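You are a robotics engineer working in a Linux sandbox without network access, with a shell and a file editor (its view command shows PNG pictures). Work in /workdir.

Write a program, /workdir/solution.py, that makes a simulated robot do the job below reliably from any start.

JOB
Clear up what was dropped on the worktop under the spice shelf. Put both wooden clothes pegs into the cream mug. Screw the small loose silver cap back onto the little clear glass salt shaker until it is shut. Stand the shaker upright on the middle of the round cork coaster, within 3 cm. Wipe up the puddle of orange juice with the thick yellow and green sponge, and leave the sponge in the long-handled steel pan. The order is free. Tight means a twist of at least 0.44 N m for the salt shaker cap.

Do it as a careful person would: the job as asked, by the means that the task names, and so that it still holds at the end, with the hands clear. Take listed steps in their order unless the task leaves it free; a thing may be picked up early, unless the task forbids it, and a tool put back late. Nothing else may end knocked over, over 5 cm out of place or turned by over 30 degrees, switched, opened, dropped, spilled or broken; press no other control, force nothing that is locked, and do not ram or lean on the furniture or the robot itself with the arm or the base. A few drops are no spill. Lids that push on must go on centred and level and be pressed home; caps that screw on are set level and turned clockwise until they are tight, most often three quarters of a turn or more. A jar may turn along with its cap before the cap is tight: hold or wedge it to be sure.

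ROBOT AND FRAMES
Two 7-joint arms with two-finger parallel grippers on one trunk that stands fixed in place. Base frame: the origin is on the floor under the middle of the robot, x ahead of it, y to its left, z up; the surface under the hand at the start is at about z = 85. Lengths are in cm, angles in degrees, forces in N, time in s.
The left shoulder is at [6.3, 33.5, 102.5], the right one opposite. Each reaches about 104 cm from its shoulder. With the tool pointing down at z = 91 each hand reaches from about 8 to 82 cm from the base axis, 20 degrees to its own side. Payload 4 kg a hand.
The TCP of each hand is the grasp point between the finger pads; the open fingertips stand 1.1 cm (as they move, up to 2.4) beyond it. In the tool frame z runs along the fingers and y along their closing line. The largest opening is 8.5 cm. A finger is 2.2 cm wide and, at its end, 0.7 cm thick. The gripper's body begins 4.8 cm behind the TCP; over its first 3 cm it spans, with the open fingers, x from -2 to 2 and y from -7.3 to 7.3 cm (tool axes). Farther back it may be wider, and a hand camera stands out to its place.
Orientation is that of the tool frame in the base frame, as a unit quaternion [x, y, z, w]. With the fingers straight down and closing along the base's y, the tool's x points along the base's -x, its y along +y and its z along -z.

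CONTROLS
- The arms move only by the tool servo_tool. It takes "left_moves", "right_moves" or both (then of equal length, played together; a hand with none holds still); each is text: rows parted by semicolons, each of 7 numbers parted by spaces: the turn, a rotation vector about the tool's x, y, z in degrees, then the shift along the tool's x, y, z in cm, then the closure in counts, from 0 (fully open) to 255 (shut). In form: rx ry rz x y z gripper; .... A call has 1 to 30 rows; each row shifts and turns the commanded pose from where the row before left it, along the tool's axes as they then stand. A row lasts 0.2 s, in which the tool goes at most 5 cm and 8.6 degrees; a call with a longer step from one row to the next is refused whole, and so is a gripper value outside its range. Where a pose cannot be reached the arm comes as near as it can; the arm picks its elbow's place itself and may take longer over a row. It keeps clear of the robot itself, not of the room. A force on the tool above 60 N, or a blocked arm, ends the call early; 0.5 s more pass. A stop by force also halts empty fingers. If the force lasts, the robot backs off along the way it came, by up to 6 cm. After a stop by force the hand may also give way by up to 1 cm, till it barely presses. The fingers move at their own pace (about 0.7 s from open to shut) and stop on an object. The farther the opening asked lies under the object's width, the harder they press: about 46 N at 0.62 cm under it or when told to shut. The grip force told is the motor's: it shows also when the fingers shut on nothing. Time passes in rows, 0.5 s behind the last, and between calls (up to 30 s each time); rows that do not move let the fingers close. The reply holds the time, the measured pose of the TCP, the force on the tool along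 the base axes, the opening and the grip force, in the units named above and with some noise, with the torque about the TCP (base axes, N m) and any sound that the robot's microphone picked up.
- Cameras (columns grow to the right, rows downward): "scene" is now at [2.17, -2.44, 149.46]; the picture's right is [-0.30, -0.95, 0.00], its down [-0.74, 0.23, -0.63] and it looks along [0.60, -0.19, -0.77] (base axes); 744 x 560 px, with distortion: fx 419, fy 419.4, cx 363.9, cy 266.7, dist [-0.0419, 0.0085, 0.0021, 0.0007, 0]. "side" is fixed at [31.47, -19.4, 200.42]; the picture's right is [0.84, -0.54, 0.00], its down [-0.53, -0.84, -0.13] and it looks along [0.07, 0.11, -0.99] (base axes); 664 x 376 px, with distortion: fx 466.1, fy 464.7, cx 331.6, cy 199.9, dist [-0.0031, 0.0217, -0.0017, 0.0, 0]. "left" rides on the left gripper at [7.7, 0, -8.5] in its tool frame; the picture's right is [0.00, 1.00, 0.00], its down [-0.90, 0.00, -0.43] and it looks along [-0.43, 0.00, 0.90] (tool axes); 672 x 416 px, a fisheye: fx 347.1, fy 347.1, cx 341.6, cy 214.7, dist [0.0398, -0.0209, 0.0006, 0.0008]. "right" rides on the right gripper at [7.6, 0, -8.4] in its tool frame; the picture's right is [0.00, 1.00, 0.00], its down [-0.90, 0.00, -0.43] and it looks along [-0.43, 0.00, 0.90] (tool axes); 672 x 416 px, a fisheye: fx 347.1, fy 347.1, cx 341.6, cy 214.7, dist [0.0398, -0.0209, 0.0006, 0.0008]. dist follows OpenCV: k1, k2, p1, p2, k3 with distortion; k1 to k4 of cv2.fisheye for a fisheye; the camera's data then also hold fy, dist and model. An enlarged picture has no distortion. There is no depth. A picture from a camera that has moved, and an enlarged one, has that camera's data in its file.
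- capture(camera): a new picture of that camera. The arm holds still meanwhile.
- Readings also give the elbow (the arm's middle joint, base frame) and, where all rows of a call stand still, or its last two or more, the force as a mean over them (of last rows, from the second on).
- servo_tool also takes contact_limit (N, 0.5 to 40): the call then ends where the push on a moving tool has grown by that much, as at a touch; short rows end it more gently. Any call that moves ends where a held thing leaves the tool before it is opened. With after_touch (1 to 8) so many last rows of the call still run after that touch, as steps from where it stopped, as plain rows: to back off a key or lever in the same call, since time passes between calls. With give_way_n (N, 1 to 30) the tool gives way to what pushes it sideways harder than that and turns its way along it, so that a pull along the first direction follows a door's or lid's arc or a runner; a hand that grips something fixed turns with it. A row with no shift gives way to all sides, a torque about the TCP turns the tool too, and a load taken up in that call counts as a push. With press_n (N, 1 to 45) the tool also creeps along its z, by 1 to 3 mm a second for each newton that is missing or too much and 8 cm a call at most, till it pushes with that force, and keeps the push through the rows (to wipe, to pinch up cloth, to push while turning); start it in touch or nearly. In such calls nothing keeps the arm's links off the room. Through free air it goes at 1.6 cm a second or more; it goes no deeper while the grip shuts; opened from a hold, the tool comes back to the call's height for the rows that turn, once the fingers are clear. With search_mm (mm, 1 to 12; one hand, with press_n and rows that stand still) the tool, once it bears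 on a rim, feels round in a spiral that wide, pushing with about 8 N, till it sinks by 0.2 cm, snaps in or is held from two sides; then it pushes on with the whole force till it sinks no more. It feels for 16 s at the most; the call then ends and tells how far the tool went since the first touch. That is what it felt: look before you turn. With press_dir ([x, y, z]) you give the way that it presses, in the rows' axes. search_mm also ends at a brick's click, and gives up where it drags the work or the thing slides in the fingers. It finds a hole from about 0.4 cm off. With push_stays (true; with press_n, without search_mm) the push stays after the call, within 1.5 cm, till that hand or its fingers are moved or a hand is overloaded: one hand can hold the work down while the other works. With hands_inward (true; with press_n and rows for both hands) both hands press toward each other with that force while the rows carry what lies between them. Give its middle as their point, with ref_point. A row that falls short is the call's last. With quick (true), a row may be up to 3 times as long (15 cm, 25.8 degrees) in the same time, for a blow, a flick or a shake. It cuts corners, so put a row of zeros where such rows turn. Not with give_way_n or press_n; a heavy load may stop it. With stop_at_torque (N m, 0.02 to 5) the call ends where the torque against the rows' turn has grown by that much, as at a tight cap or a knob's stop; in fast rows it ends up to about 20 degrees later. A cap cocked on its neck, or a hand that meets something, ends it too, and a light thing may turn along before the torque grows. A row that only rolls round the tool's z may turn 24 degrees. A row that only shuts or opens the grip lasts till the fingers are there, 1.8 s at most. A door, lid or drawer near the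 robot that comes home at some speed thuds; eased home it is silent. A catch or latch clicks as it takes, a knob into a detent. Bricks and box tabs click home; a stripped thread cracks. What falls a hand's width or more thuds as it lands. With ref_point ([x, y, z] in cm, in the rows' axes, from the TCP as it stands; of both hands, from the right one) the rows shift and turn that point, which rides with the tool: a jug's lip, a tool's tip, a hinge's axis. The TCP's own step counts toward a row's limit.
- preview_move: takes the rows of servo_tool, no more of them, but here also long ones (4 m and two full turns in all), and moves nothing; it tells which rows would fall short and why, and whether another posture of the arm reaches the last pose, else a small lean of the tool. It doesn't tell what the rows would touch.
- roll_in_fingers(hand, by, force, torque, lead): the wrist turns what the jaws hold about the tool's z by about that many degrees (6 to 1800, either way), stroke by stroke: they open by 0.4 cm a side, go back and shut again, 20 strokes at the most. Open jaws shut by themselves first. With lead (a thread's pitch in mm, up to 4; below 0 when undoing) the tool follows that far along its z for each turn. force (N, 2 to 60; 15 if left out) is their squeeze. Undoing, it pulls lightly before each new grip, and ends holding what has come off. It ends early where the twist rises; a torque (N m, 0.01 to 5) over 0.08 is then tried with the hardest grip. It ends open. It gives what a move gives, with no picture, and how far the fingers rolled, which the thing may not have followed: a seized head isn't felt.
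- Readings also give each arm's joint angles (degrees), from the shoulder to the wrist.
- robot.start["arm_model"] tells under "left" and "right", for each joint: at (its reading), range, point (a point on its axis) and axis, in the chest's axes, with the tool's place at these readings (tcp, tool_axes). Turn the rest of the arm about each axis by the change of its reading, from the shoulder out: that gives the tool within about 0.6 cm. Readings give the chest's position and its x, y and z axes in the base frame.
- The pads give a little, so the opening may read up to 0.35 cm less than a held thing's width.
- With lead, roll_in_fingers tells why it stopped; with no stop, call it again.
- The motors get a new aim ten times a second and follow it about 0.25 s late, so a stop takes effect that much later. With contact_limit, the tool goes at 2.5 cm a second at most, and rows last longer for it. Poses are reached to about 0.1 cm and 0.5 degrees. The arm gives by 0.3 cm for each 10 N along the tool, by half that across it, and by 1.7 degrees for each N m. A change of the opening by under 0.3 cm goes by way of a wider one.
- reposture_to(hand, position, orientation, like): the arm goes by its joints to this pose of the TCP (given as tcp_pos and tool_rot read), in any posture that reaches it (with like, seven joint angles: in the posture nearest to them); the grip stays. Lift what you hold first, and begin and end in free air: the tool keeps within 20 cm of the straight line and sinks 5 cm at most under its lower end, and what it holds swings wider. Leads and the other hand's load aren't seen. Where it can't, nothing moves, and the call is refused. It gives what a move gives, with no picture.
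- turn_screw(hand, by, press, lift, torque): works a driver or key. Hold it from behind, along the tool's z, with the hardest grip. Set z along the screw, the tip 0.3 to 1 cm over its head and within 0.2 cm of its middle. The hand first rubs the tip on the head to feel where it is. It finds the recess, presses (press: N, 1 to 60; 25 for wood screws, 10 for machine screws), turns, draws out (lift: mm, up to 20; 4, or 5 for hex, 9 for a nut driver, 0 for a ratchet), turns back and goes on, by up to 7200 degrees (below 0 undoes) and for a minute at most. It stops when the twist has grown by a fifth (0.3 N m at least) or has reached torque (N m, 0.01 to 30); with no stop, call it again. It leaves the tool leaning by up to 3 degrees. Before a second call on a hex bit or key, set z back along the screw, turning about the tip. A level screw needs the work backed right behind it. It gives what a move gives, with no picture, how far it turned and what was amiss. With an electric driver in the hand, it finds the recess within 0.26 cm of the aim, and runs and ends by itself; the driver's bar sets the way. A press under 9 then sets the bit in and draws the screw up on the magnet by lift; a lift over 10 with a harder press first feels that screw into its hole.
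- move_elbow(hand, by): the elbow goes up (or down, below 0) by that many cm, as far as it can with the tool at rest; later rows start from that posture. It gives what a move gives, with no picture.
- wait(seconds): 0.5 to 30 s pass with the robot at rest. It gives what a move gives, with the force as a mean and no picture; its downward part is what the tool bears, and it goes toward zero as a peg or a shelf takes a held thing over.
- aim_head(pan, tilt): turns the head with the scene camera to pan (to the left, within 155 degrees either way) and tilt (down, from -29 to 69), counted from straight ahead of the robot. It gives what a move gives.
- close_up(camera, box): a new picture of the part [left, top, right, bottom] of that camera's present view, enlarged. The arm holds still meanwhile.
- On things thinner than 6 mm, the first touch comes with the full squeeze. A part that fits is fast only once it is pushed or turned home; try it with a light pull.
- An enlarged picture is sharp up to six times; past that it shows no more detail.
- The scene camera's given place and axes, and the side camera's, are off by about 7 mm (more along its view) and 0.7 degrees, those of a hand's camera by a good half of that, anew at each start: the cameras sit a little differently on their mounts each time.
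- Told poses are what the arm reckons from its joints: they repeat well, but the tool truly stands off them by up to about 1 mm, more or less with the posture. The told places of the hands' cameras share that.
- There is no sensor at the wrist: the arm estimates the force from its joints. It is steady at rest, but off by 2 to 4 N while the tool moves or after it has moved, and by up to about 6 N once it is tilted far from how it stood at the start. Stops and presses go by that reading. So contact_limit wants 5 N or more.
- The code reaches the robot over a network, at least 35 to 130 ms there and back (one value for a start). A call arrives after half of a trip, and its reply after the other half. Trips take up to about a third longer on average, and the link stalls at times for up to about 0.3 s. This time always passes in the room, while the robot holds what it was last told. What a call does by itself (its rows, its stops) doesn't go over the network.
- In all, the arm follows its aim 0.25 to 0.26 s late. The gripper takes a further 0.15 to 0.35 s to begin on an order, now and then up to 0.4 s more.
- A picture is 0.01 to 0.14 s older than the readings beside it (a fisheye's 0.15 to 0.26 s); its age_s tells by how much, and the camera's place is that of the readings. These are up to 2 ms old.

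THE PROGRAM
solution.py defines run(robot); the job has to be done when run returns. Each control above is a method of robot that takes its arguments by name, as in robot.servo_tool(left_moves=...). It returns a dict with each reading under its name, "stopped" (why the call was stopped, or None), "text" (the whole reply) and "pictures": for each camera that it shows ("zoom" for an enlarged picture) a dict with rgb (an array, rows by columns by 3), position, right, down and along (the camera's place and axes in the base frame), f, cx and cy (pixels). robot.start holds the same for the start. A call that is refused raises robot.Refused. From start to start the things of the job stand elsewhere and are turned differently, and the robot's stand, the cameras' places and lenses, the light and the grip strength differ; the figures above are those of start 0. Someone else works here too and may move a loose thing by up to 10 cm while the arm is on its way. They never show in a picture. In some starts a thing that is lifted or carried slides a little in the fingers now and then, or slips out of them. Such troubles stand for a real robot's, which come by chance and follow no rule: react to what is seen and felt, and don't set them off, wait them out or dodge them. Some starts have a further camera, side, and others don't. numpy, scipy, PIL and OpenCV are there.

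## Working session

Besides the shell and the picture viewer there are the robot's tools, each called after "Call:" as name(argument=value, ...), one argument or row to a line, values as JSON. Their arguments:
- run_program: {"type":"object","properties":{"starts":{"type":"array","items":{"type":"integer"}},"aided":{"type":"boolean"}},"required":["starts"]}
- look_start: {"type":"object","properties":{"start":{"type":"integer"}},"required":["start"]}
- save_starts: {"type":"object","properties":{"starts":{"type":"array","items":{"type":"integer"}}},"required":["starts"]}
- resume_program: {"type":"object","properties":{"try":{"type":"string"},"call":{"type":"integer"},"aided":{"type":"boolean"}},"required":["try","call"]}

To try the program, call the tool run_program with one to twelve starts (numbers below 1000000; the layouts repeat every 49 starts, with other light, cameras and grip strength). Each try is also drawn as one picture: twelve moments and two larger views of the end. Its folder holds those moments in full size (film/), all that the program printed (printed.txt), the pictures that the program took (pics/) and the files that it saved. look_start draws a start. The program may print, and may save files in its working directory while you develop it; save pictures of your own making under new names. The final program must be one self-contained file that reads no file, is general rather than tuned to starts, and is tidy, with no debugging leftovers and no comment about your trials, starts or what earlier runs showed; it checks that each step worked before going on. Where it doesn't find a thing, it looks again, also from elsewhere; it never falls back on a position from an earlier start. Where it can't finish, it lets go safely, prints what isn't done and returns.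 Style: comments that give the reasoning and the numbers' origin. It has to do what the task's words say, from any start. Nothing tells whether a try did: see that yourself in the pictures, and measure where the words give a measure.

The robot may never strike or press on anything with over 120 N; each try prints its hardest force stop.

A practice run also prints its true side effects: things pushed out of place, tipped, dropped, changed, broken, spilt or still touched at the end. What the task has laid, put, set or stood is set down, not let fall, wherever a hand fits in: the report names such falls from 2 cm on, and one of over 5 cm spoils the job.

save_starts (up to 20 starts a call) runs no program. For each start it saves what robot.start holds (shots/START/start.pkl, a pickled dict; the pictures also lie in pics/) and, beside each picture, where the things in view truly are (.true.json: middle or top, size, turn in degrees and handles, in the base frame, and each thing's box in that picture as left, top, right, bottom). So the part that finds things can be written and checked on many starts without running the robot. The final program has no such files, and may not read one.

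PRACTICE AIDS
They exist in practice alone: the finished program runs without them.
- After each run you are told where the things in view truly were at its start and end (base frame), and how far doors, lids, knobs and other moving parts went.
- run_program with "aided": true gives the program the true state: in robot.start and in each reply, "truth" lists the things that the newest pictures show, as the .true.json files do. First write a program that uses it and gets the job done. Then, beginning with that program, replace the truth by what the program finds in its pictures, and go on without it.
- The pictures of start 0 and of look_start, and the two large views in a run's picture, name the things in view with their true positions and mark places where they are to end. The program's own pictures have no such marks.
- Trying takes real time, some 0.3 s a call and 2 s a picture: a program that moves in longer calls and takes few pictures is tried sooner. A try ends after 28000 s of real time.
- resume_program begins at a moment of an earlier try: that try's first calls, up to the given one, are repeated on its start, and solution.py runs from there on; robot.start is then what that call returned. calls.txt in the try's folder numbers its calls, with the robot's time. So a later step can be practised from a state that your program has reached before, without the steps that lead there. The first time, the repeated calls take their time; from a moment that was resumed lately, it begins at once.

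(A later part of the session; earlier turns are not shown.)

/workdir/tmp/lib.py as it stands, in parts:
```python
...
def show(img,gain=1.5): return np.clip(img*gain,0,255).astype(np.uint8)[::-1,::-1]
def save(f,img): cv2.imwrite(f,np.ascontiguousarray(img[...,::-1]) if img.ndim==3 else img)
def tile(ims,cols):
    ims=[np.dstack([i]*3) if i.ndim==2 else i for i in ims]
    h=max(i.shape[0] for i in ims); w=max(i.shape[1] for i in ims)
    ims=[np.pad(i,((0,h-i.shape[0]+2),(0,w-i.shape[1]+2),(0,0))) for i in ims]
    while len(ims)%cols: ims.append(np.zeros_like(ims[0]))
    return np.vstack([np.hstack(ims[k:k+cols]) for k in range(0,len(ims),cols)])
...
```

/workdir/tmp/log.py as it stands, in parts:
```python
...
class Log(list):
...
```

Call:
run_program(
  starts=[0,3],
  aided=true,
)

```text
start 0: the program ran to its end; ended at 601 s after 359 calls; force stops 0; side effects: none; picture: runs/029_start0/film.png
truly, at the start (base frame, cm): clothes peg middle [26.7, 8.4, 85.5], turned 103.0 degrees; mug middle [62.2, 18.9, 89.7], turned 23.0 degrees; clothes peg middle [51.1, 7.4, 85.5], turned 57.0 degrees; salt shaker middle [32.4, -10.4, 88.9], turned 42.0 degrees; coaster top [37.1, -45.6, 85.6], turned -62.0 degrees; sponge middle [34.9, -21.1, 86.6]; milk pan middle [60.8, -30.9, 89.9], turned -73.0 degrees; salt shaker cap middle [39.0, 6.3, 85.7], turned -90.0 degrees; scouring pad middle [37.0, 19.3, 85.5], turned -2.0 degrees; clothes peg leg middle [25.9, 9.0, 85.5], turned to -0.0 degrees (shut 0.0, open 11.0); clothes peg leg middle [50.9, 8.3, 85.5], turned to -0.0 degrees (shut 0.0, open 11.0); coaster middle [37.1, -45.6, 85.3], turned -62.0 degrees; spice jar middle [69.7, -25.0, 137.2], turned -50.0 degrees; spice jar middle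 [68.7, -16.0, 137.2], turned -90.0 degrees; tea tin middle [71.7, -39.0, 139.6], turned -82.0 degrees; lid middle [77.5, -17.7, 105.1], turned -90.0 degrees
truly, at the end (base frame, cm): clothes peg middle [60.6, 18.2, 88.0], turned 85.0 degrees; mug middle [62.2, 18.9, 89.7], turned 23.0 degrees; clothes peg middle [43.7, 4.6, 85.5], turned 0.0 degrees; salt shaker middle [35.4, -45.6, 89.5], turned 57.0 degrees; coaster top [37.1, -45.6, 85.6], turned -62.0 degrees; sponge middle [58.7, -23.8, 87.1]; milk pan middle [60.8, -31.0, 89.9], turned -72.0 degrees; salt shaker cap middle [35.4, -45.6, 93.1], turned 3.0 degrees; coaster middle [37.1, -45.6, 85.3], turned -62.0 degrees; tap spout middle [70.0, 61.3, 112.2], turned to 0.0 degrees (shut 0.0, open 60.0); scouring pad middle [37.0, 19.3, 85.5], turned -2.0 degrees; clothes peg leg middle [60.1, 18.9, 88.4], turned to -0.0 degrees (shut 0.0, open 11.0); spice jar middle [69.7, -25.0, 137.2], turned -50.0 degrees; tea tin middle [71.7, -39.0, 139.6], turned -82.0 degrees; jar lid middle [69.7, -25.0, 141.4], turned -50.0 degrees; lid middle [77.5, -17.7, 105.1], turned -90.0 degrees
truly, parts that move: clothes peg leg turns from 0 (shut) to 11 (open) degrees: -0 at the start, -0 to -0 on the way, -0 at the end; clothes peg leg turns from 0 (shut) to 11 (open) degrees: -0 at the start, -0 to -0 on the way, -0 at the end; tap spout turns from 0 (shut) to 60 (open) degrees: 0 at the start, 0 to 0 on the way, 0 at the end; tap lever turns from 0 (shut) to 40 (open) degrees: 0 at the start, 0 to 0 on the way, 0 at the end; sink unit cupboard drawer slides from 0 (shut) to 475 (open) mm: 0 at the start, 0 to 0 on the way, 0 at the end; clothes peg leg turns from 0 (shut) to 11 (open) degrees: -0 at the start, -0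 to -0 on the way, -0 at the end; clothes peg leg turns from 0 (shut) to 11 (open) degrees: -0 at the start, -0 to -0 on the way, -0 at the end; clothes peg leg turns from 0 (shut) to 11 (open) degrees: -0 at the start, -0 to -0 on the way, -0 at the end
[50] 69 s: put the peg 1 into the mug.
[65] Trouble: the mug is not where it was.
[115] 172 s: put the peg 2 into the mug.
[119] The peg 1 has moved by 11 cm.
[127] The peg 1 has moved by 11 cm.
[137] 217 s: wipe up the juice and leave the sponge in the pan.
[172] 288 s: screw the cap onto the shaker.
[246] 433 s: stand the shaker on the coaster.
[261] The coaster has moved by 2 cm.
[274] 476 s: put the peg 1 into the mug.
[285] Trouble: the peg 1 is not in the left hand.
[322] 556 s: stand the shaker on the coaster.
[322] Trouble: the shaker has not been found.
[360] 601 s: stand the shaker on the coaster.
[360] Trouble: the shaker has not been found.

start 3: the program ran to its end; ended at 480 s after 279 calls; force stops 0; side effects: none; picture: runs/029_start3/film.png
truly, at the start (base frame, cm): clothes peg middle [36.4, 2.3, 85.5], turned -46.0 degrees; mug middle [56.6, 22.4, 89.7], turned 66.0 degrees; clothes peg middle [48.7, -22.6, 85.5], turned 115.0 degrees; salt shaker middle [24.8, 3.3, 88.9], turned -154.0 degrees; coaster top [36.1, -30.0, 85.6], turned 106.0 degrees; sponge middle [35.1, -9.7, 86.6]; milk pan middle [68.9, -29.4, 89.9], turned 4.0 degrees; salt shaker cap middle [31.3, 10.0, 85.7], turned -90.0 degrees; clothes peg leg middle [37.4, 2.3, 85.5], turned to -0.0 degrees (shut 0.0, open 11.0); scouring pad middle [29.3, 23.0, 85.5], turned -2.0 degrees; coaster middle [36.1, -30.0, 85.3], turned 106.0 degrees; clothes peg leg middle [47.8, -22.2, 85.5], turned to -0.0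 degrees (shut 0.0, open 11.0); spice jar middle [68.7, -16.0, 137.2], turned -90.0 degrees; lid middle [69.8, -14.0, 105.1], turned -90.0 degrees; spice jar middle [69.7, -25.0, 137.2], turned -50.0 degrees; jar lid middle [68.7, -16.0, 141.4], turned -90.0 degrees
truly, at the end (base frame, cm): clothes peg middle [57.1, 21.2, 89.1], turned 15.0 degrees; mug middle [56.6, 22.4, 89.7], turned 66.0 degrees; clothes peg middle [56.2, 20.5, 89.2], turned 46.0 degrees; salt shaker middle [36.2, -30.0, 89.5], turned -140.0 degrees; coaster top [36.1, -30.0, 85.6], turned 106.0 degrees; sponge middle [61.4, -29.9, 87.1]; milk pan middle [68.9, -29.4, 89.9], turned 4.0 degrees; salt shaker cap middle [36.2, -30.0, 93.1], turned -119.0 degrees; coaster middle [36.1, -30.0, 85.3], turned 106.0 degrees; tap spout middle [70.0, 61.3, 112.2], turned to 0.0 degrees (shut 0.0, open 60.0); clothes peg leg middle [57.2, 21.9, 89.8], turned to -0.0 degrees (shut 0.0, open 11.0); clothes peg leg middle [56.2, 21.3, 89.7], turned to -0.0 degrees (shut 0.0, open 11.0); scouring pad middle [29.3, 23.0, 85.5], turned -2.0 degrees; lid middle [69.8, -14.0, 105.1], turned -90.0 degrees; spice bottle middle [69.7, 33.0, 139.0], turned -110.0 degrees; spice jar middle [69.7, -25.0, 137.2], turned -50.0 degrees
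truly, parts that move: clothes peg leg turns from 0 (shut) to 11 (open) degrees: -0 at the start, -0 to -0 on the way, -0 at the end; clothes peg leg turns from 0 (shut) to 11 (open) degrees: -0 at the start, -0 to -0 on the way, -0 at the end; tap spout turns from 0 (shut) to 60 (open) degrees: 0 at the start, 0 to 0 on the way, 0 at the end; clothes peg leg turns from 0 (shut) to 11 (open) degrees: -0 at the start, -0 to -0 on the way, -0 at the end; sink unit cupboard drawer slides from 0 (shut) to 475 (open) mm: 0 at the start, 0 to 0 on the way, 0 at the end; tap lever turns from 0 (shut) to 40 (open) degrees: 0 at the start, 0 to 0 on the way, 0 at the end; clothes peg leg turns from 0 (shut) to 11 (open) degrees: -0 at the start, -0 to -0 on the way, -0 at the end; clothes peg leg turns from 0 (shut) to 11 (open) degrees: -0 at the start, -0 to -0 on the way, -0 at the end
[64] 70 s: put the peg 1 into the mug.
[86] 122 s: put the peg 2 into the mug.
[107] 173 s: wipe up the juice and leave the sponge in the pan.
[147] 257 s: screw the cap onto the shaker.
[224] 410 s: stand the shaker on the coaster.
[280] All done.
```

```bash
cd /workdir/tmp; export OMP_NUM_THREADS=1; cat m3.txt; python3 log.py 029_start0 50 76;  python3 log.py 029_start0 115 137; python3 log.py 029_start0 172 290
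```

```text
14 [] 283s/64s peg 1 r L15 y137 ->L45 y180 z88.7 | peg 2 r L30 y82 ->L30 y195 z87.5 | sponge r L15 y-21 ->L15 y24 z86.5 | cap r L0 y60 | hold y-120 top 245-40 | shaker l L60 y-120 ->L60 y-105 z85.6
15 [] 343s/114s peg 1 l L30 y-161 ->L15 y-150 z86.7 | peg 2 l L15 y-151 ->L45 y-60 z88.7 | sponge r L15 y-86 ->L15 y-26 z86.5 | !!('Trouble: the left hand finds no way to the cap any more.',) | cap r L0 y135 | !!('Trouble: the holding hand finds no way to the shaker.',) ->L0 y135 z85.0 | cap r L0 y135 | !!('Trouble: the holding hand finds no way to the shaker.',) ->L0 y180 z85.0 | cap r L0 y-60 | hold y30 top 35-40 | shaker l L40 y-75 ->L40 y-120 z85.6
16 [] 290s/50s peg 1 l L45 y-109 ->L30 y-150 z87.5 | peg 2 r L30 y32 ->L30 y195 z87.5 | sponge r L15 y-76 ->L15 y-16 z86.5 | shaker l L40 y-75 ->L40 y-75 z85.0 | cap r L0 y30 | hold y-45 top -15-60 | shaker r L40 y-30 ->L40 y-60 z85.6
17 [] 275s/47s peg 1 l L45 y-124 ->L30 y-150 z87.5 | peg 2 r L30 y77 ->L45 y195 z88.7 | sponge r L0 y53 ->L0 y23 z86.0 | cap r L0 y0 | hold y-120 top -85-40 | shaker l L40 y-120 ->L40 y-90 z85.6
18 [] 286s/52s peg 1 l L30 y-125 ->L30 y-135 z87.5 | peg 2 r L45 y100 ->L30 y195 z87.5 | sponge r L30 y137 ->L30 y2 z87.5 | cap l L0 y-105 | hold y135 top -205-40 | shaker l L60 y-105 ->L60 y-105 z85.6
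19 [] 266s/55s peg 1 l L45 y55 ->L30 y150 z87.5 | peg 2 l L15 y-2 ->L45 y-135 z88.7 | sponge r L15 y89 ->L15 y-1 z86.5 | cap r L0 y-45 | hold y-105 top -85-40 | shaker l L40 y-90 ->L40 y-120 z85.6
20 [] 260s/57s peg 1 r L15 y1 ->L45 y-75 z88.7 | peg 2 l L30 y-140 ->L15 y-150 z86.7 | sponge l L30 y-97 ->L30 y-52 z87.5 | cap l L0 y75 | hold y90 top 120-60 | shaker l L40 y15 ->L40 y-75 z85.6
21 [] 277s/61s peg 1 l L30 y-55 ->L30 y-120 z88.7 | peg 2 r L30 y-36 ->L30 y-90 z86.7 | sponge r L15 y-3 ->L15 y147 z86.5 | cap l L0 y-15 | hold y150 top -190-40 | shaker l L60 y-135 ->L60 y-105 z85.6
22 [] 306s/55s peg 1 r L15 y-43 ->L45 y-75 z88.7 | peg 2 l L45 y2 ->L15 y45 z86.7 | sponge r L15 y190 ->L15 y10 z86.5 | shaker l L40 y-105 ->L40 y-105 z85.0 | cap r L0 y30 | hold y-75 top -55-40 | shaker r L40 y-90 ->L40 y-120 z85.6
23 [] 285s/69s peg 1 l L30 y-71 ->L30 y-135 z86.7 | peg 2 l L45 y-90 ->L15 y-165 z86.7 | sponge r L15 y-71 ->L15 y19 z86.5 | cap l L0 y-30 | hold y120 top -205-40 | shaker r L20 y45 ->L20 y-120 z85.6
24 [] 273s/59s peg 1 l L15 y-3 ->L45 y105 z88.7 | peg 2 l L0 y-159 ->L60 y-150 z90.1 | sponge r L30 y-10 ->L30 y5 z87.5 | cap l L0 y-90 | hold y135 top -205-40 | shaker l L40 y45 ->L40 y-60 z85.6
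25 [] 264s/52s peg 1 l L45 y-118 ->L30 y-165 z87.5 | peg 2 r L15 y-2 ->L60 y-135 z90.1 | sponge r L15 y-24 ->L15 y-9 z86.5 | cap r L0 y-90 | hold y-90 top -70-40 | shaker r L40 y-30 ->L40 y-75 z85.6
26 ['wipe up the juice and leave the sponge in the pan'] 273s/179s peg 1 r L45 y75 ->L15 y195 z86.7 | peg 2 r L45 y89 ->L15 y195 z86.7 | !!('Trouble: no hand has a way to take the sponge.',) | shaker l L40 y-75 ->L40 y-75 z85.0 | cap r L0 y-15 | !!('Trouble: the hands find no way to the shaker.',) ->L0 y-15 z85.0 | !!('Trouble: no hand has a way to take the sponge.',) | cap l L0 y-30 | hold y-45 top -175-40 | shaker r L40 y-30 ->L40 y-75 z85.6 | !!('Trouble: no hand has a way to take the sponge.',) | !!('Trouble: no hand has a way to take the sponge.',) | !!('Trouble: no hand has a way to take the sponge.',)
27 ['put the peg 1 into the mug'] 241s/47s !!('Trouble: no hand has a way to take the peg 1.',) | peg 2 l L45 y-103 ->L30 y-165 z87.5 | sponge r L15 y-16 ->L15 y-16 z86.5 | cap l L0 y75 | hold y105 top 125-40 | shaker r L40 y90 ->L40 y135 z85.6 | !!('Trouble: no hand has a way to take the peg 1.',) | !!('Trouble: no hand has a way to take the peg 1.',) | !!('Trouble: no hand has a way to take the peg 1.',) | !!('Trouble: no hand has a way to take the peg 1.',)
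28 [] 283s/63s peg 1 r L30 y-49 ->L45 y-120 z88.7 | peg 2 l L30 y-177 ->L30 y-180 z87.5 | sponge l L15 y-140 ->L15 y-20 z86.5 | cap r L0 y105 | hold y-135 top 245-40 | shaker l L60 y-135 ->L60 y-105 z85.6
29 [] 264s/62s peg 1 r L0 y-93 ->L60 y-90 z90.1 | peg 2 r L45 y67 ->L30 y210 z87.5 | sponge r L15 y13 ->L15 y-2 z86.5 | cap l L0 y75 | hold y90 top 120-60 | shaker l L40 y-0 ->L40 y-60 z85.6
50 83s sv set_fingers<pick<put_peg_away l [ 43.   43.  112.   -0.1  -0.4  10. ] o3.16 F[ 1.  0. -0.]
51 89s sv trace<carry<approach l [46.6  0.8 93.4 23.8 38.1 57.7] o3.16 F[ 2. -2.  1.]
52 89s capture check<approach<pick 063_scene.png
53 89s capture check<approach<pick 064_left.png
54 89s close_up zoom<seek<track 065_zoom.png
55 96s sv trace<carry<approach l [  52.3    9.6   95.1   -0.2    0.  -121.8] o3.16 F[ 0. -0. -0.]
56 96s capture check<approach<pick 068_scene.png
57 96s capture check<approach<pick 069_left.png
58 98s sv trace<carry<approach l [  52.3    9.8   95.1    0.3    0.  -122.1] o3.16 F[ 0.  1. -0.]
59 102s sv trace<feel_to<pick l [  52.3    9.8   87.6    0.3    0.  -122.1] o3.16 F[ 1. -0. -0.]
60 103s sv set_fingers<pick<put_peg_away l [  52.3    9.8   87.6    0.3    0.  -122.1] o1.32 F[ 1. -1.  0.]
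61 104s sv trace<carry<pick l [  52.3    9.8   89.1   -0.3    0.1 -122.1] o1.32 F[ 1. -1. -0.]
62 110s sv trace<carry<approach l [  60.1   17.9  102.7   52.    30.2 -149.9] o1.32 F[ 2. -0.  2.]
63 110s capture check<approach<drop 077_scene.png
64 110s capture check<approach<drop 078_left.png
65 111s sv trace<travel<park r [ 41.  -36.  113.   -0.3   0.   -0.1] o8.53 F[-0. -1.  0.]
66 117s sv trace<carry<approach l [  53.4    8.7   89.2    0.5   -0.  -152.2] o1.32 F[ 0.  0. -0.]
67 117s capture check<approach<drop 082_scene.png
68 117s capture check<approach<drop 083_left.png
69 118s sv trace<carry<approach l [  53.2    8.8   89.2   -0.1   -0.4 -152.2] o1.32 F[1. 0. 1.]
70 120s sv trace<feel_to<drop l [  53.3    8.8   87.6    0.4   -0.  -151.6] o1.32 F[-0.  1. -0.]
71 121s sv set_fingers<let_go<drop l [  53.2    8.8   87.6    0.4   -0.  -151.6] o2.48 F[-0.  1. -0.]
72 122s sv trace<carry<drop l [  53.2    8.8   95.6    0.5   -0.  -152.2] o2.48 F[ 0. -0. -1.]
73 128s sv trace<travel<park l [ 43.1  43.2 112.   -0.2  -0.1  10.2] o2.48 F[-0. -1. -1.]
74 129s sv trace<travel<park r [ 41.  -36.  113.    0.2  -0.1  -0.1] o8.53 F[-0. -1. -0.]
75 129s capture survey<_run_code<_run_module_as_main 091_scene.png
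115 183s sv set_fingers<pick<put_peg_away r [ 41.1 -36.  112.8   0.    0.    0.2] o3.23 F[-1. -1.  1.]
116 188s sv trace<carry<approach r [ 25.2  12.8  95.2   3.5 -14.4 104.2] o3.23 F[-2. -1.  0.]
117 188s capture check<approach<pick 138_scene.png
118 188s capture check<approach<pick 139_right.png
119 188s close_up zoom<seek<track 140_zoom.png
120 191s sv trace<carry<approach r [ 25.3  13.   95.2   3.7 -14.4 104.1] o3.23 F[-2. -1.  1.]
121 195s sv trace<feel_to<pick r [ 25.6  11.4  87.8   3.8 -14.8 104. ] o3.23 F[-1. -4. -2.]
122 197s sv set_fingers<pick<put_peg_away r [ 25.6  11.4  87.8   3.8 -14.8 104. ] o1.32 F[-1. -4. -2.]
123 198s sv trace<carry<pick r [ 25.7  11.5  89.3   3.8 -14.8 104.2] o1.32 F[-2. -4. -0.]
124 202s sv trace<carry<approach r [ 60.6  17.4 103.   11.6  43.3  74.6] o1.32 F[ 0. -2. -2.]
125 202s capture check<approach<drop 147_scene.png
126 202s capture check<approach<drop 148_right.png
127 205s sv trace<carry<approach r [ 60.5  17.7 103.2  11.6  43.4  74.5] o1.32 F[ 1. -2. -1.]
128 209s sv trace<feel_to<drop r [60.5 17.6 95.5 11.5 43.  75.3] o1.32 F[-1. -2. -2.]
129 209s capture has_left<drop<put_peg_away 151_right.png
130 209s capture has_left<drop<put_peg_away 152_scene.png
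131 210s sv set_fingers<let_go<drop r [60.5 17.6 95.5 11.5 43.  75.3] o2.48 F[-1. -2. -2.]
132 212s sv trace<carry<drop r [ 60.5  17.6 100.8  11.7  43.6  75.3] o2.48 F[-2. -2. -0.]
133 213s sv trace<travel<park l [ 43.   43.  112.   -0.1  -0.1  10.3] o2.48 F[1. 0. 1.]
134 217s sv trace<travel<park r [ 40.9 -35.9 113.2   0.1  -0.1  -0.1] o2.48 F[-0. -2.  0.]
135 217s capture check<_run_code<_run_module_as_main 157_scene.png
136 217s close_up zoom<seek<track 158_zoom.png
172 305s sv set_fingers<pick<close_shaker r [ 41.1 -36.  113.1  -0.3   0.2   0.1] o5.36 F[-0. -2.  0.]
173 310s sv trace<carry<approach r [ 39.    6.2  93.9   0.2  -0.3 -90.2] o5.36 F[-1. -3. -0.]
174 310s capture check<approach<pick 200_scene.png
175 310s capture check<approach<pick 201_right.png
176 310s close_up zoom<seek<track 202_zoom.png
177 312s sv trace<carry<approach r [ 38.9   6.3  94.1   0.2   0.2 -89.7] o5.36 F[-1. -4. -1.]
178 315s sv trace<feel_to<pick r [ 38.9   6.4  87.6   0.2   0.2 -90.2] o5.36 F[-2. -2. -0.]
179 317s sv set_fingers<pick<close_shaker r [ 38.9   6.4  87.6  -0.2   0.3 -90.2] o3.64 F[-2. -2. -0.]
180 318s sv trace<carry<pick r [ 38.9   6.4  89.    0.2  -0.3 -90.1] o3.64 F[-0. -4. -0.]
181 322s sv trace<carry<approach r [  32.3  -10.6   99.1   -0.1    0.1 -104.7] o3.64 F[ 1. -2. -2.]
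182 322s capture check<approach<close_shaker 208_scene.png
183 322s capture check<approach<close_shaker 209_right.png
184 322s close_up zoom<seek<track 210_zoom.png
185 324s sv trace<carry<approach r [  32.3  -10.6   99.1   -0.1    0.1 -105.2] o3.64 F[ 1. -2. -1.]
186 326s sv set_fingers<take_hold_of_shaker<close_shaker l [ 43.   43.  112.   -0.    0.1  10. ] o6.96 F[ 1.  0. -1.]
187 332s sv trace<carry<approach l [  35.6   -4.6   91.1  -37.5  -65.1 -120.2] o6.96 F[ 2. -3. -0.]
188 332s capture check<approach<take_hold_of_shaker 214_scene.png
189 332s capture check<approach<take_hold_of_shaker 215_left.png
190 332s close_up zoom<seek<track 216_zoom.png
191 333s sv trace<carry<approach l [  35.8   -4.7   91.1  -37.6  -64.8 -119.8] o6.96 F[ 2. -3.  0.]
192 336s sv trace<feel_to<take_hold_of_shaker l [  32.9   -9.7   88.6  -37.6  -64.8 -119.8] o6.96 F[ 0. -3. -0.]
193 338s sv set_fingers<take_hold_of_shaker<close_shaker l [  32.9   -9.7   88.5  -37.7  -64.9 -120.4] o3.88 F[ 1. -3. -1.]
194 338s capture take_hold_of_shaker<close_shaker<_run_code 220_left.png
195 338s capture take_hold_of_shaker<close_shaker<_run_code 221_right.png
196 338s close_up zoom<seek<take_hold_of_shaker 222_zoom.png
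197 338s close_up zoom<seek<take_hold_of_shaker 223_zoom.png
198 341s sv trace<carry<close_shaker r [  32.4  -10.5   99.    -0.1    0.1 -105.2] o3.64 F[-1. -2.  1.]
199 342s sv trace<carry<seat_cap r [  33.   -10.7   95.9   -0.2   -0.3 -104.8] o3.64 F[-1. -2. -1.]
200 345s sv seat_cap<close_shaker<_run_code r [  33.1  -10.7   95.3   -0.1   -0.1 -104.7] o3.64 F[-0. -3.  5.]
201 348s sv trace<carry<seat_cap r [  33.3  -10.8   95.3   -9.4    2.8 -104.9] o3.64 F[-1. -1.  2.]
202 354s sv trace<seat_cap<close_shaker r [  32.3  -10.5   95.     0.1   -0.3 -113. ] o3.64 F[ 2. -1.  5.]
203 356s sv push_cap<seat_cap<close_shaker r [  32.4  -10.5   94.9   -0.    -0.2 -113.3] o3.64 F[ 1. -0. 10.]
204 358s sv push_cap<seat_cap<close_shaker r [  32.4  -10.4   94.6    0.    -0.3 -113.2] o3.64 F[-1. -2. 18.]
205 360s sv push_cap<seat_cap<close_shaker r [  32.4  -10.5   94.6    0.    -0.3 -113.2] o3.64 F[1. 1. 2.]
206 361s sv set_fingers<turn_cap<tighten r [  32.2  -10.5   94.4    0.    -0.3 -113.2] o6.03 F[-1. -2. -0.]
207 363s sv trace<carry<turn_cap r [ 32.4 -10.5  94.7   0.   -0.2 -84.9] o6.03 F[-2. -3.  1.]
208 364s sv set_fingers<turn_cap<tighten r [ 32.4 -10.5  94.7  -0.1  -0.2 -84.9] o3.60 F[-1. -3.  1.]
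209 367s sv turn_cap<tighten<close_shaker r [  32.4  -10.5   94.6   -0.1   -0.1 -124.9] o3.60 F[ 0. -2. -0.]
210 368s sv set_fingers<turn_cap<tighten r [  32.4  -10.5   94.6   -0.1   -0.1 -124.8] o6.01 F[-0. -2. -0.]
211 370s sv trace<carry<turn_cap r [ 32.3 -10.5  94.6  -0.2  -0.1 -85.2] o6.01 F[ 0. -1.  1.]
212 371s sv set_fingers<turn_cap<tighten r [ 32.4 -10.5  94.6  -0.1  -0.1 -85.2] o3.64 F[ 0. -1.  1.]
213 374s sv turn_cap<tighten<close_shaker r [  32.4  -10.5   94.6    0.1   -0.1 -125.3] o3.64 F[ 2. -3. -2.]
214 375s sv set_fingers<turn_cap<tighten r [  32.4  -10.5   94.6    0.1   -0.1 -125.3] o6.01 F[ 1. -3. -1.]
215 377s sv trace<carry<turn_cap r [ 32.4 -10.4  94.7   0.   -0.  -84.9] o6.01 F[-1. -1.  1.]
216 379s sv set_fingers<turn_cap<tighten r [ 32.4 -10.4  94.7   0.2   0.  -84.9] o3.60 F[ 0. -2.  1.]
217 381s sv turn_cap<tighten<close_shaker r [  32.4  -10.4   94.7    0.1    0.1 -124.8] o3.60 F[ 2. -3. -2.]
218 382s sv set_fingers<turn_cap<tighten r [  32.4  -10.4   94.7   -0.3   -0.  -124.8] o6.01 F[ 0. -3. -1.]
219 384s sv trace<carry<turn_cap r [ 32.3 -10.4  94.5   0.1  -0.1 -84.9] o6.01 F[-0. -2.  1.]
220 386s sv set_fingers<turn_cap<tighten r [ 32.4 -10.4  94.6   0.2  -0.1 -84.9] o3.60 F[ 0. -2.  0.]
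221 388s sv turn_cap<tighten<close_shaker r [  32.4  -10.4   94.5    0.2   -0.2 -125. ] o3.60 F[ 2. -1.  0.]
222 389s sv set_fingers<turn_cap<tighten r [  32.4  -10.5   94.6    0.2   -0.2 -125. ] o6.01 F[-0. -0. -0.]
223 391s sv trace<carry<turn_cap r [ 32.4 -10.5  94.6  -0.2   0.5 -84.9] o6.01 F[-1. -2.  0.]
224 393s sv set_fingers<turn_cap<tighten r [ 32.4 -10.4  94.6  -0.1   0.4 -84.9] o3.60 F[-1. -3.  1.]
225 396s sv turn_cap<tighten<close_shaker r [  32.5  -10.4   94.5   -0.     0.3 -125. ] o3.60 F[-2. -1.  0.]
226 397s sv set_fingers<turn_cap<tighten r [  32.5  -10.4   94.5   -0.1    0.4 -125. ] o6.01 F[-2. -1.  0.]
227 399s sv trace<carry<turn_cap r [ 32.4 -10.5  94.6  -0.2  -0.1 -85.1] o6.01 F[ 0. -5. -0.]
228 401s sv set_fingers<turn_cap<tighten r [ 32.4 -10.5  94.7  -0.1  -0.1 -85.1] o3.64 F[ 2. -5. -0.]
229 403s sv turn_cap<tighten<close_shaker r [  32.4  -10.5   94.6    0.1   -0.1 -124.8] o3.64 F[-1. -1. -0.]
230 405s sv set_fingers<turn_cap<tighten r [  32.4  -10.5   94.6    0.1   -0.1 -124.8] o6.01 F[-2. -0. -0.]
231 407s sv trace<carry<turn_cap r [ 32.4 -10.4  94.6   0.   -0.  -85.4] o6.01 F[-2. -2.  1.]
232 408s sv set_fingers<turn_cap<tighten r [ 32.4 -10.4  94.6   0.   -0.  -85.4] o3.64 F[-2. -2.  1.]
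233 410s sv turn_cap<tighten<close_shaker r [ 32.4 -10.4  94.6   0.1   0.1 -99.7] o3.64 F[-1. -4. -0.] STOP stopped in row 5 (right hand): the torque grew by the amount asked; the commanded pose is 
234 411s sv set_fingers<turn_cap<tighten r [ 32.4 -10.4  94.6   0.1   0.1 -99.2] o6.01 F[-2. -5. -0.]
235 412s sv trace<carry<turn_cap r [ 32.4 -10.4  94.6   0.1   0.1 -85.1] o6.01 F[-0. -4.  1.]
236 414s sv set_fingers<turn_cap<tighten r [ 32.4 -10.4  94.6  -0.    0.2 -85.1] o3.60 F[-0. -4.  1.]
237 416s sv turn_cap<tighten<close_shaker r [ 32.4 -10.4  94.6   0.    0.2 -93. ] o3.60 F[-0. -2. -0.] STOP stopped in row 3 (right hand): the torque grew by the amount asked; the commanded pose is 
238 417s sv set_fingers<tighten<close_shaker r [ 32.4 -10.4  94.6   0.1   0.1 -93. ] o6.01 F[-1. -2. -0.]
239 418s sv trace<carry<close_shaker r [  32.4  -10.6   99.2    0.     0.  -105.1] o6.01 F[-1. -3. -0.]
240 420s sv set_fingers<close_shaker<_run_code l [  32.8   -9.7   88.5  -39.5  -63.7 -122. ] o7.00 F[ 0. -3.  0.]
241 421s sv trace<carry<close_shaker l [  35.8   -4.6   91.1  -37.7  -64.8 -120.5] o7.00 F[ 2. -4. -0.]
242 428s sv trace<travel<park l [ 42.9  43.  112.   -0.1   0.2  10.4] o7.00 F[ 1. -1. -1.]
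243 429s sv trace<travel<park l [ 43.   43.  112.   -0.2  -0.4   9.8] o7.00 F[ 0. -0. -1.]
244 433s sv trace<travel<park r [ 41.1 -36.  113.   -0.1  -0.    0.2] o6.01 F[-1. -2. -1.]
245 433s capture check<_run_code<_run_module_as_main 275_scene.png
246 437s sv set_fingers<pick<stand_shaker l [ 43.   43.  112.   -0.2  -0.4   9.8] o6.59 F[ 0.  1. -1.]
247 442s sv trace<carry<approach l [  35.8   -4.6   95.3  -30.   -51.5 -120.1] o6.64 F[ 0. -2. -0.]
248 442s capture check<approach<pick 278_scene.png
249 442s capture check<approach<pick 279_left.png
250 444s sv trace<carry<approach l [  35.8   -4.6   95.5  -30.2  -52.  -120.1] o6.64 F[ 0. -2.  0.]
251 448s sv trace<feel_to<pick l [  32.8   -9.9   90.   -29.7  -52.3 -119.6] o6.64 F[ 0. -1.  0.]
252 450s sv set_fingers<pick<stand_shaker l [  32.8   -9.9   90.   -29.7  -52.3 -119.6] o3.68 F[ 0. -1. -0.]
253 451s sv trace<carry<pick l [  32.8   -9.9   91.5  -30.   -52.  -120. ] o3.68 F[ 1. -1. -2.]
254 455s sv trace<carry<approach l [  37.2  -45.    92.2  -15.   -58.3 -104.6] o3.68 F[ 1. -2. -0.]
255 455s capture check<approach<drop 285_scene.png
256 455s capture check<approach<drop 286_left.png
257 456s sv trace<carry<approach l [  37.2  -44.9   92.2  -15.5  -58.1 -105.1] o3.68 F[ 2. -2.  0.]
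258 458s sv trace<feel_to<drop l [  37.3  -45.    90.7  -15.   -58.2 -104.6] o3.68 F[ 0. -2. -1.]
259 458s capture has_left<drop<stand_shaker 289_left.png
260 458s capture has_left<drop<stand_shaker 290_scene.png
261 459s sv trace<carry<drop l [  37.2  -44.9   92.2  -15.3  -58.1 -104.2] o3.68 F[ 1. -2. -2.]
262 463s sv trace<carry<approach l [  35.6  -44.9   92.3  -15.3  -58.  -105. ] o3.68 F[ 2. -2.  0.]
263 463s capture check<approach<drop 293_scene.png
264 463s capture check<approach<drop 294_left.png
265 464s sv trace<carry<approach l [  35.7  -44.9   92.3  -14.9  -58.1 -104.5] o3.68 F[ 2. -2.  0.]
266 466s sv trace<feel_to<drop l [  35.7  -44.9   90.7  -15.3  -58.6 -104.3] o3.68 F[ 1. -2.  2.]
267 466s capture has_left<drop<stand_shaker 297_left.png
268 466s capture has_left<drop<stand_shaker 298_scene.png
269 467s sv set_fingers<let_go<drop l [  35.6  -44.9   90.7  -15.2  -58.5 -104.3] o5.56 F[ 1. -2.  1.]
270 469s sv trace<carry<drop l [  37.   -39.8   95.6  -15.3  -58.2 -104.6] o5.56 F[-0. -3.  0.]
271 475s sv trace<travel<park l [ 43.2  43.  112.    0.2  -0.2  10. ] o5.56 F[ 0. -0. -2.]
272 476s sv trace<travel<park r [ 41.  -36.  113.   -0.1  -0.    0.2] o6.01 F[-1. -4. -0.]
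273 476s capture check<_run_code<_run_module_as_main 303_scene.png
274 495s sv set_fingers<pick<put_peg_away l [ 43.1  42.9 112.    0.2  -0.2   9.9] o3.23 F[ 0. -1. -0.]
275 500s sv trace<carry<approach l [43.9  4.4 93.3 40.3 19.9 26. ] o3.23 F[1. 0. 2.]
276 500s capture check<approach<pick 306_scene.png
277 500s capture check<approach<pick 307_left.png
278 508s sv trace<carry<approach l [  39.6   15.   108.     4.6    2.  -132.4] o3.23 F[ 0. -0. -1.]
279 510s sv trace<carry<approach l [  53.3    9.    95.     0.     0.  -151.8] o3.23 F[ 0.  1. -0.]
280 510s capture check<approach<pick 310_scene.png
281 510s capture check<approach<pick 311_left.png
282 513s sv trace<carry<approach l [  53.4    9.    95.1    0.    -0.1 -151.8] o3.23 F[ 0.  0. -1.]
283 516s sv trace<feel_to<pick l [  53.4    9.    87.6    0.     0.  -152.3] o3.23 F[ 0.  0. -1.]
284 518s sv set_fingers<pick<put_peg_away l [  53.4    9.    87.6    0.     0.  -152.3] o0.00 F[-0. -0. -0.]
285 519s sv set_fingers<back_off<clear_hands l [  53.4    9.    87.6    0.     0.  -152.3] o2.39 F[ 0. -0. -1.]
286 522s sv trace<back_off<clear_hands l [  53.4    8.9   93.6    0.     0.  -152.3] o2.39 F[ 1. -0.  0.]
287 528s sv trace<travel<park l [ 43.1  43.  112.1  -0.    0.2   9.6] o2.39 F[ 1. -1. -1.]
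288 529s sv trace<travel<park r [ 41.  -36.  113.    0.2  -0.   -0.2] o6.01 F[-2. -3. -0.]
289 529s capture survey<_run_code<_run_module_as_main 319_scene.png
```

View /workdir/runs/029_start0/film.png

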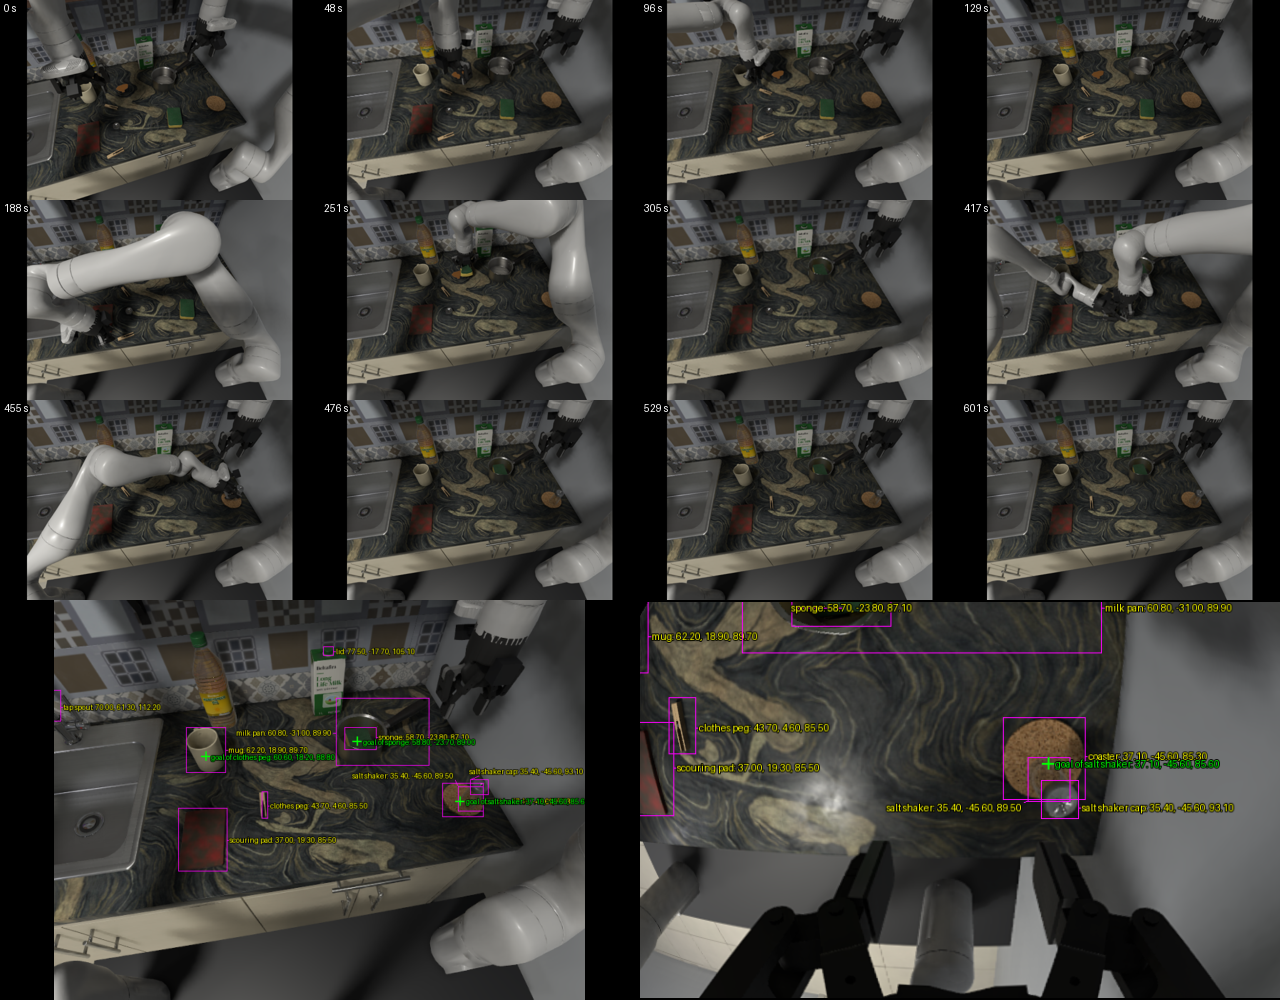

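```bash
cd /workdir/tmp; export OMP_NUM_THREADS=1; for r in 029_start0 029_start3; do ls -l --time-style=full-iso ../runs/$r/pics | awk '{print $7}' | sed -n '2p;$p'; ls ../runs/$r/pics/*.png | wc -l; ls -l --time-style=full-iso ../runs/$r | awk '{print $7,$9}'; done; python3 - <<'E'
from log import *
L=Log('029_start0'); print(L[-1]['cpu'])
from collections import Counter
C=Counter()
for a,b in zip(L,L[1:]):
    C['<'.join([x for x in b['stack'] if x not in('f','call','servo','follow','run','<module>','_put','go','<listcomp>','<genexpr>','main','view_of','look','trace')][:2])]+=b['cpu']-a['cpu']
print([(k,round(v)) for k,v in C.most_common(12)])
ims=[cv2.imread(L[n]['file'])[...,::-1] for n in (63,64,117,118,259,260,276,277,281)]
save('o.png',tile([show(cv2.resize(i,None,fx=0.75,fy=0.75))[::-1,::-1] for i in ims],3))
E
```

```text
00:00:00.000000000
00:00:00.000000000
150
 
00:00:00.000000000 calls.txt
01:00:43.632102637 film
00:00:00.000000000 film.png
00:59:48.732100940 log.pkl
00:59:36.525054001 pics
00:59:57.696101217 printed.txt
00:35:35.187344277 solution.py
00:00:00.000000000
00:00:00.000000000
118
 
00:00:00.000000000 calls.txt
00:57:24.468096479 film
00:00:00.000000000 film.png
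00:56:27.640252699 log.pkl
00:56:20.643061798 pics
00:56:37.176095017 printed.txt
00:35:35.971507333 solution.py
121.81395351
[('set_fingers<pick', 70), ('zoom<scan_for_shaker', 17), ('carry<approach', 13), ('travel<park', 11), ('zoom<seek', 4), ('travel<lookouts', 3), ('zoom<survey', 1), ('check<approach', 1), ('travel<look_at', 1), ('lookouts<survey', 1), ('carry<close_shaker', 0), ('set_fingers<let_go', 0)]
```

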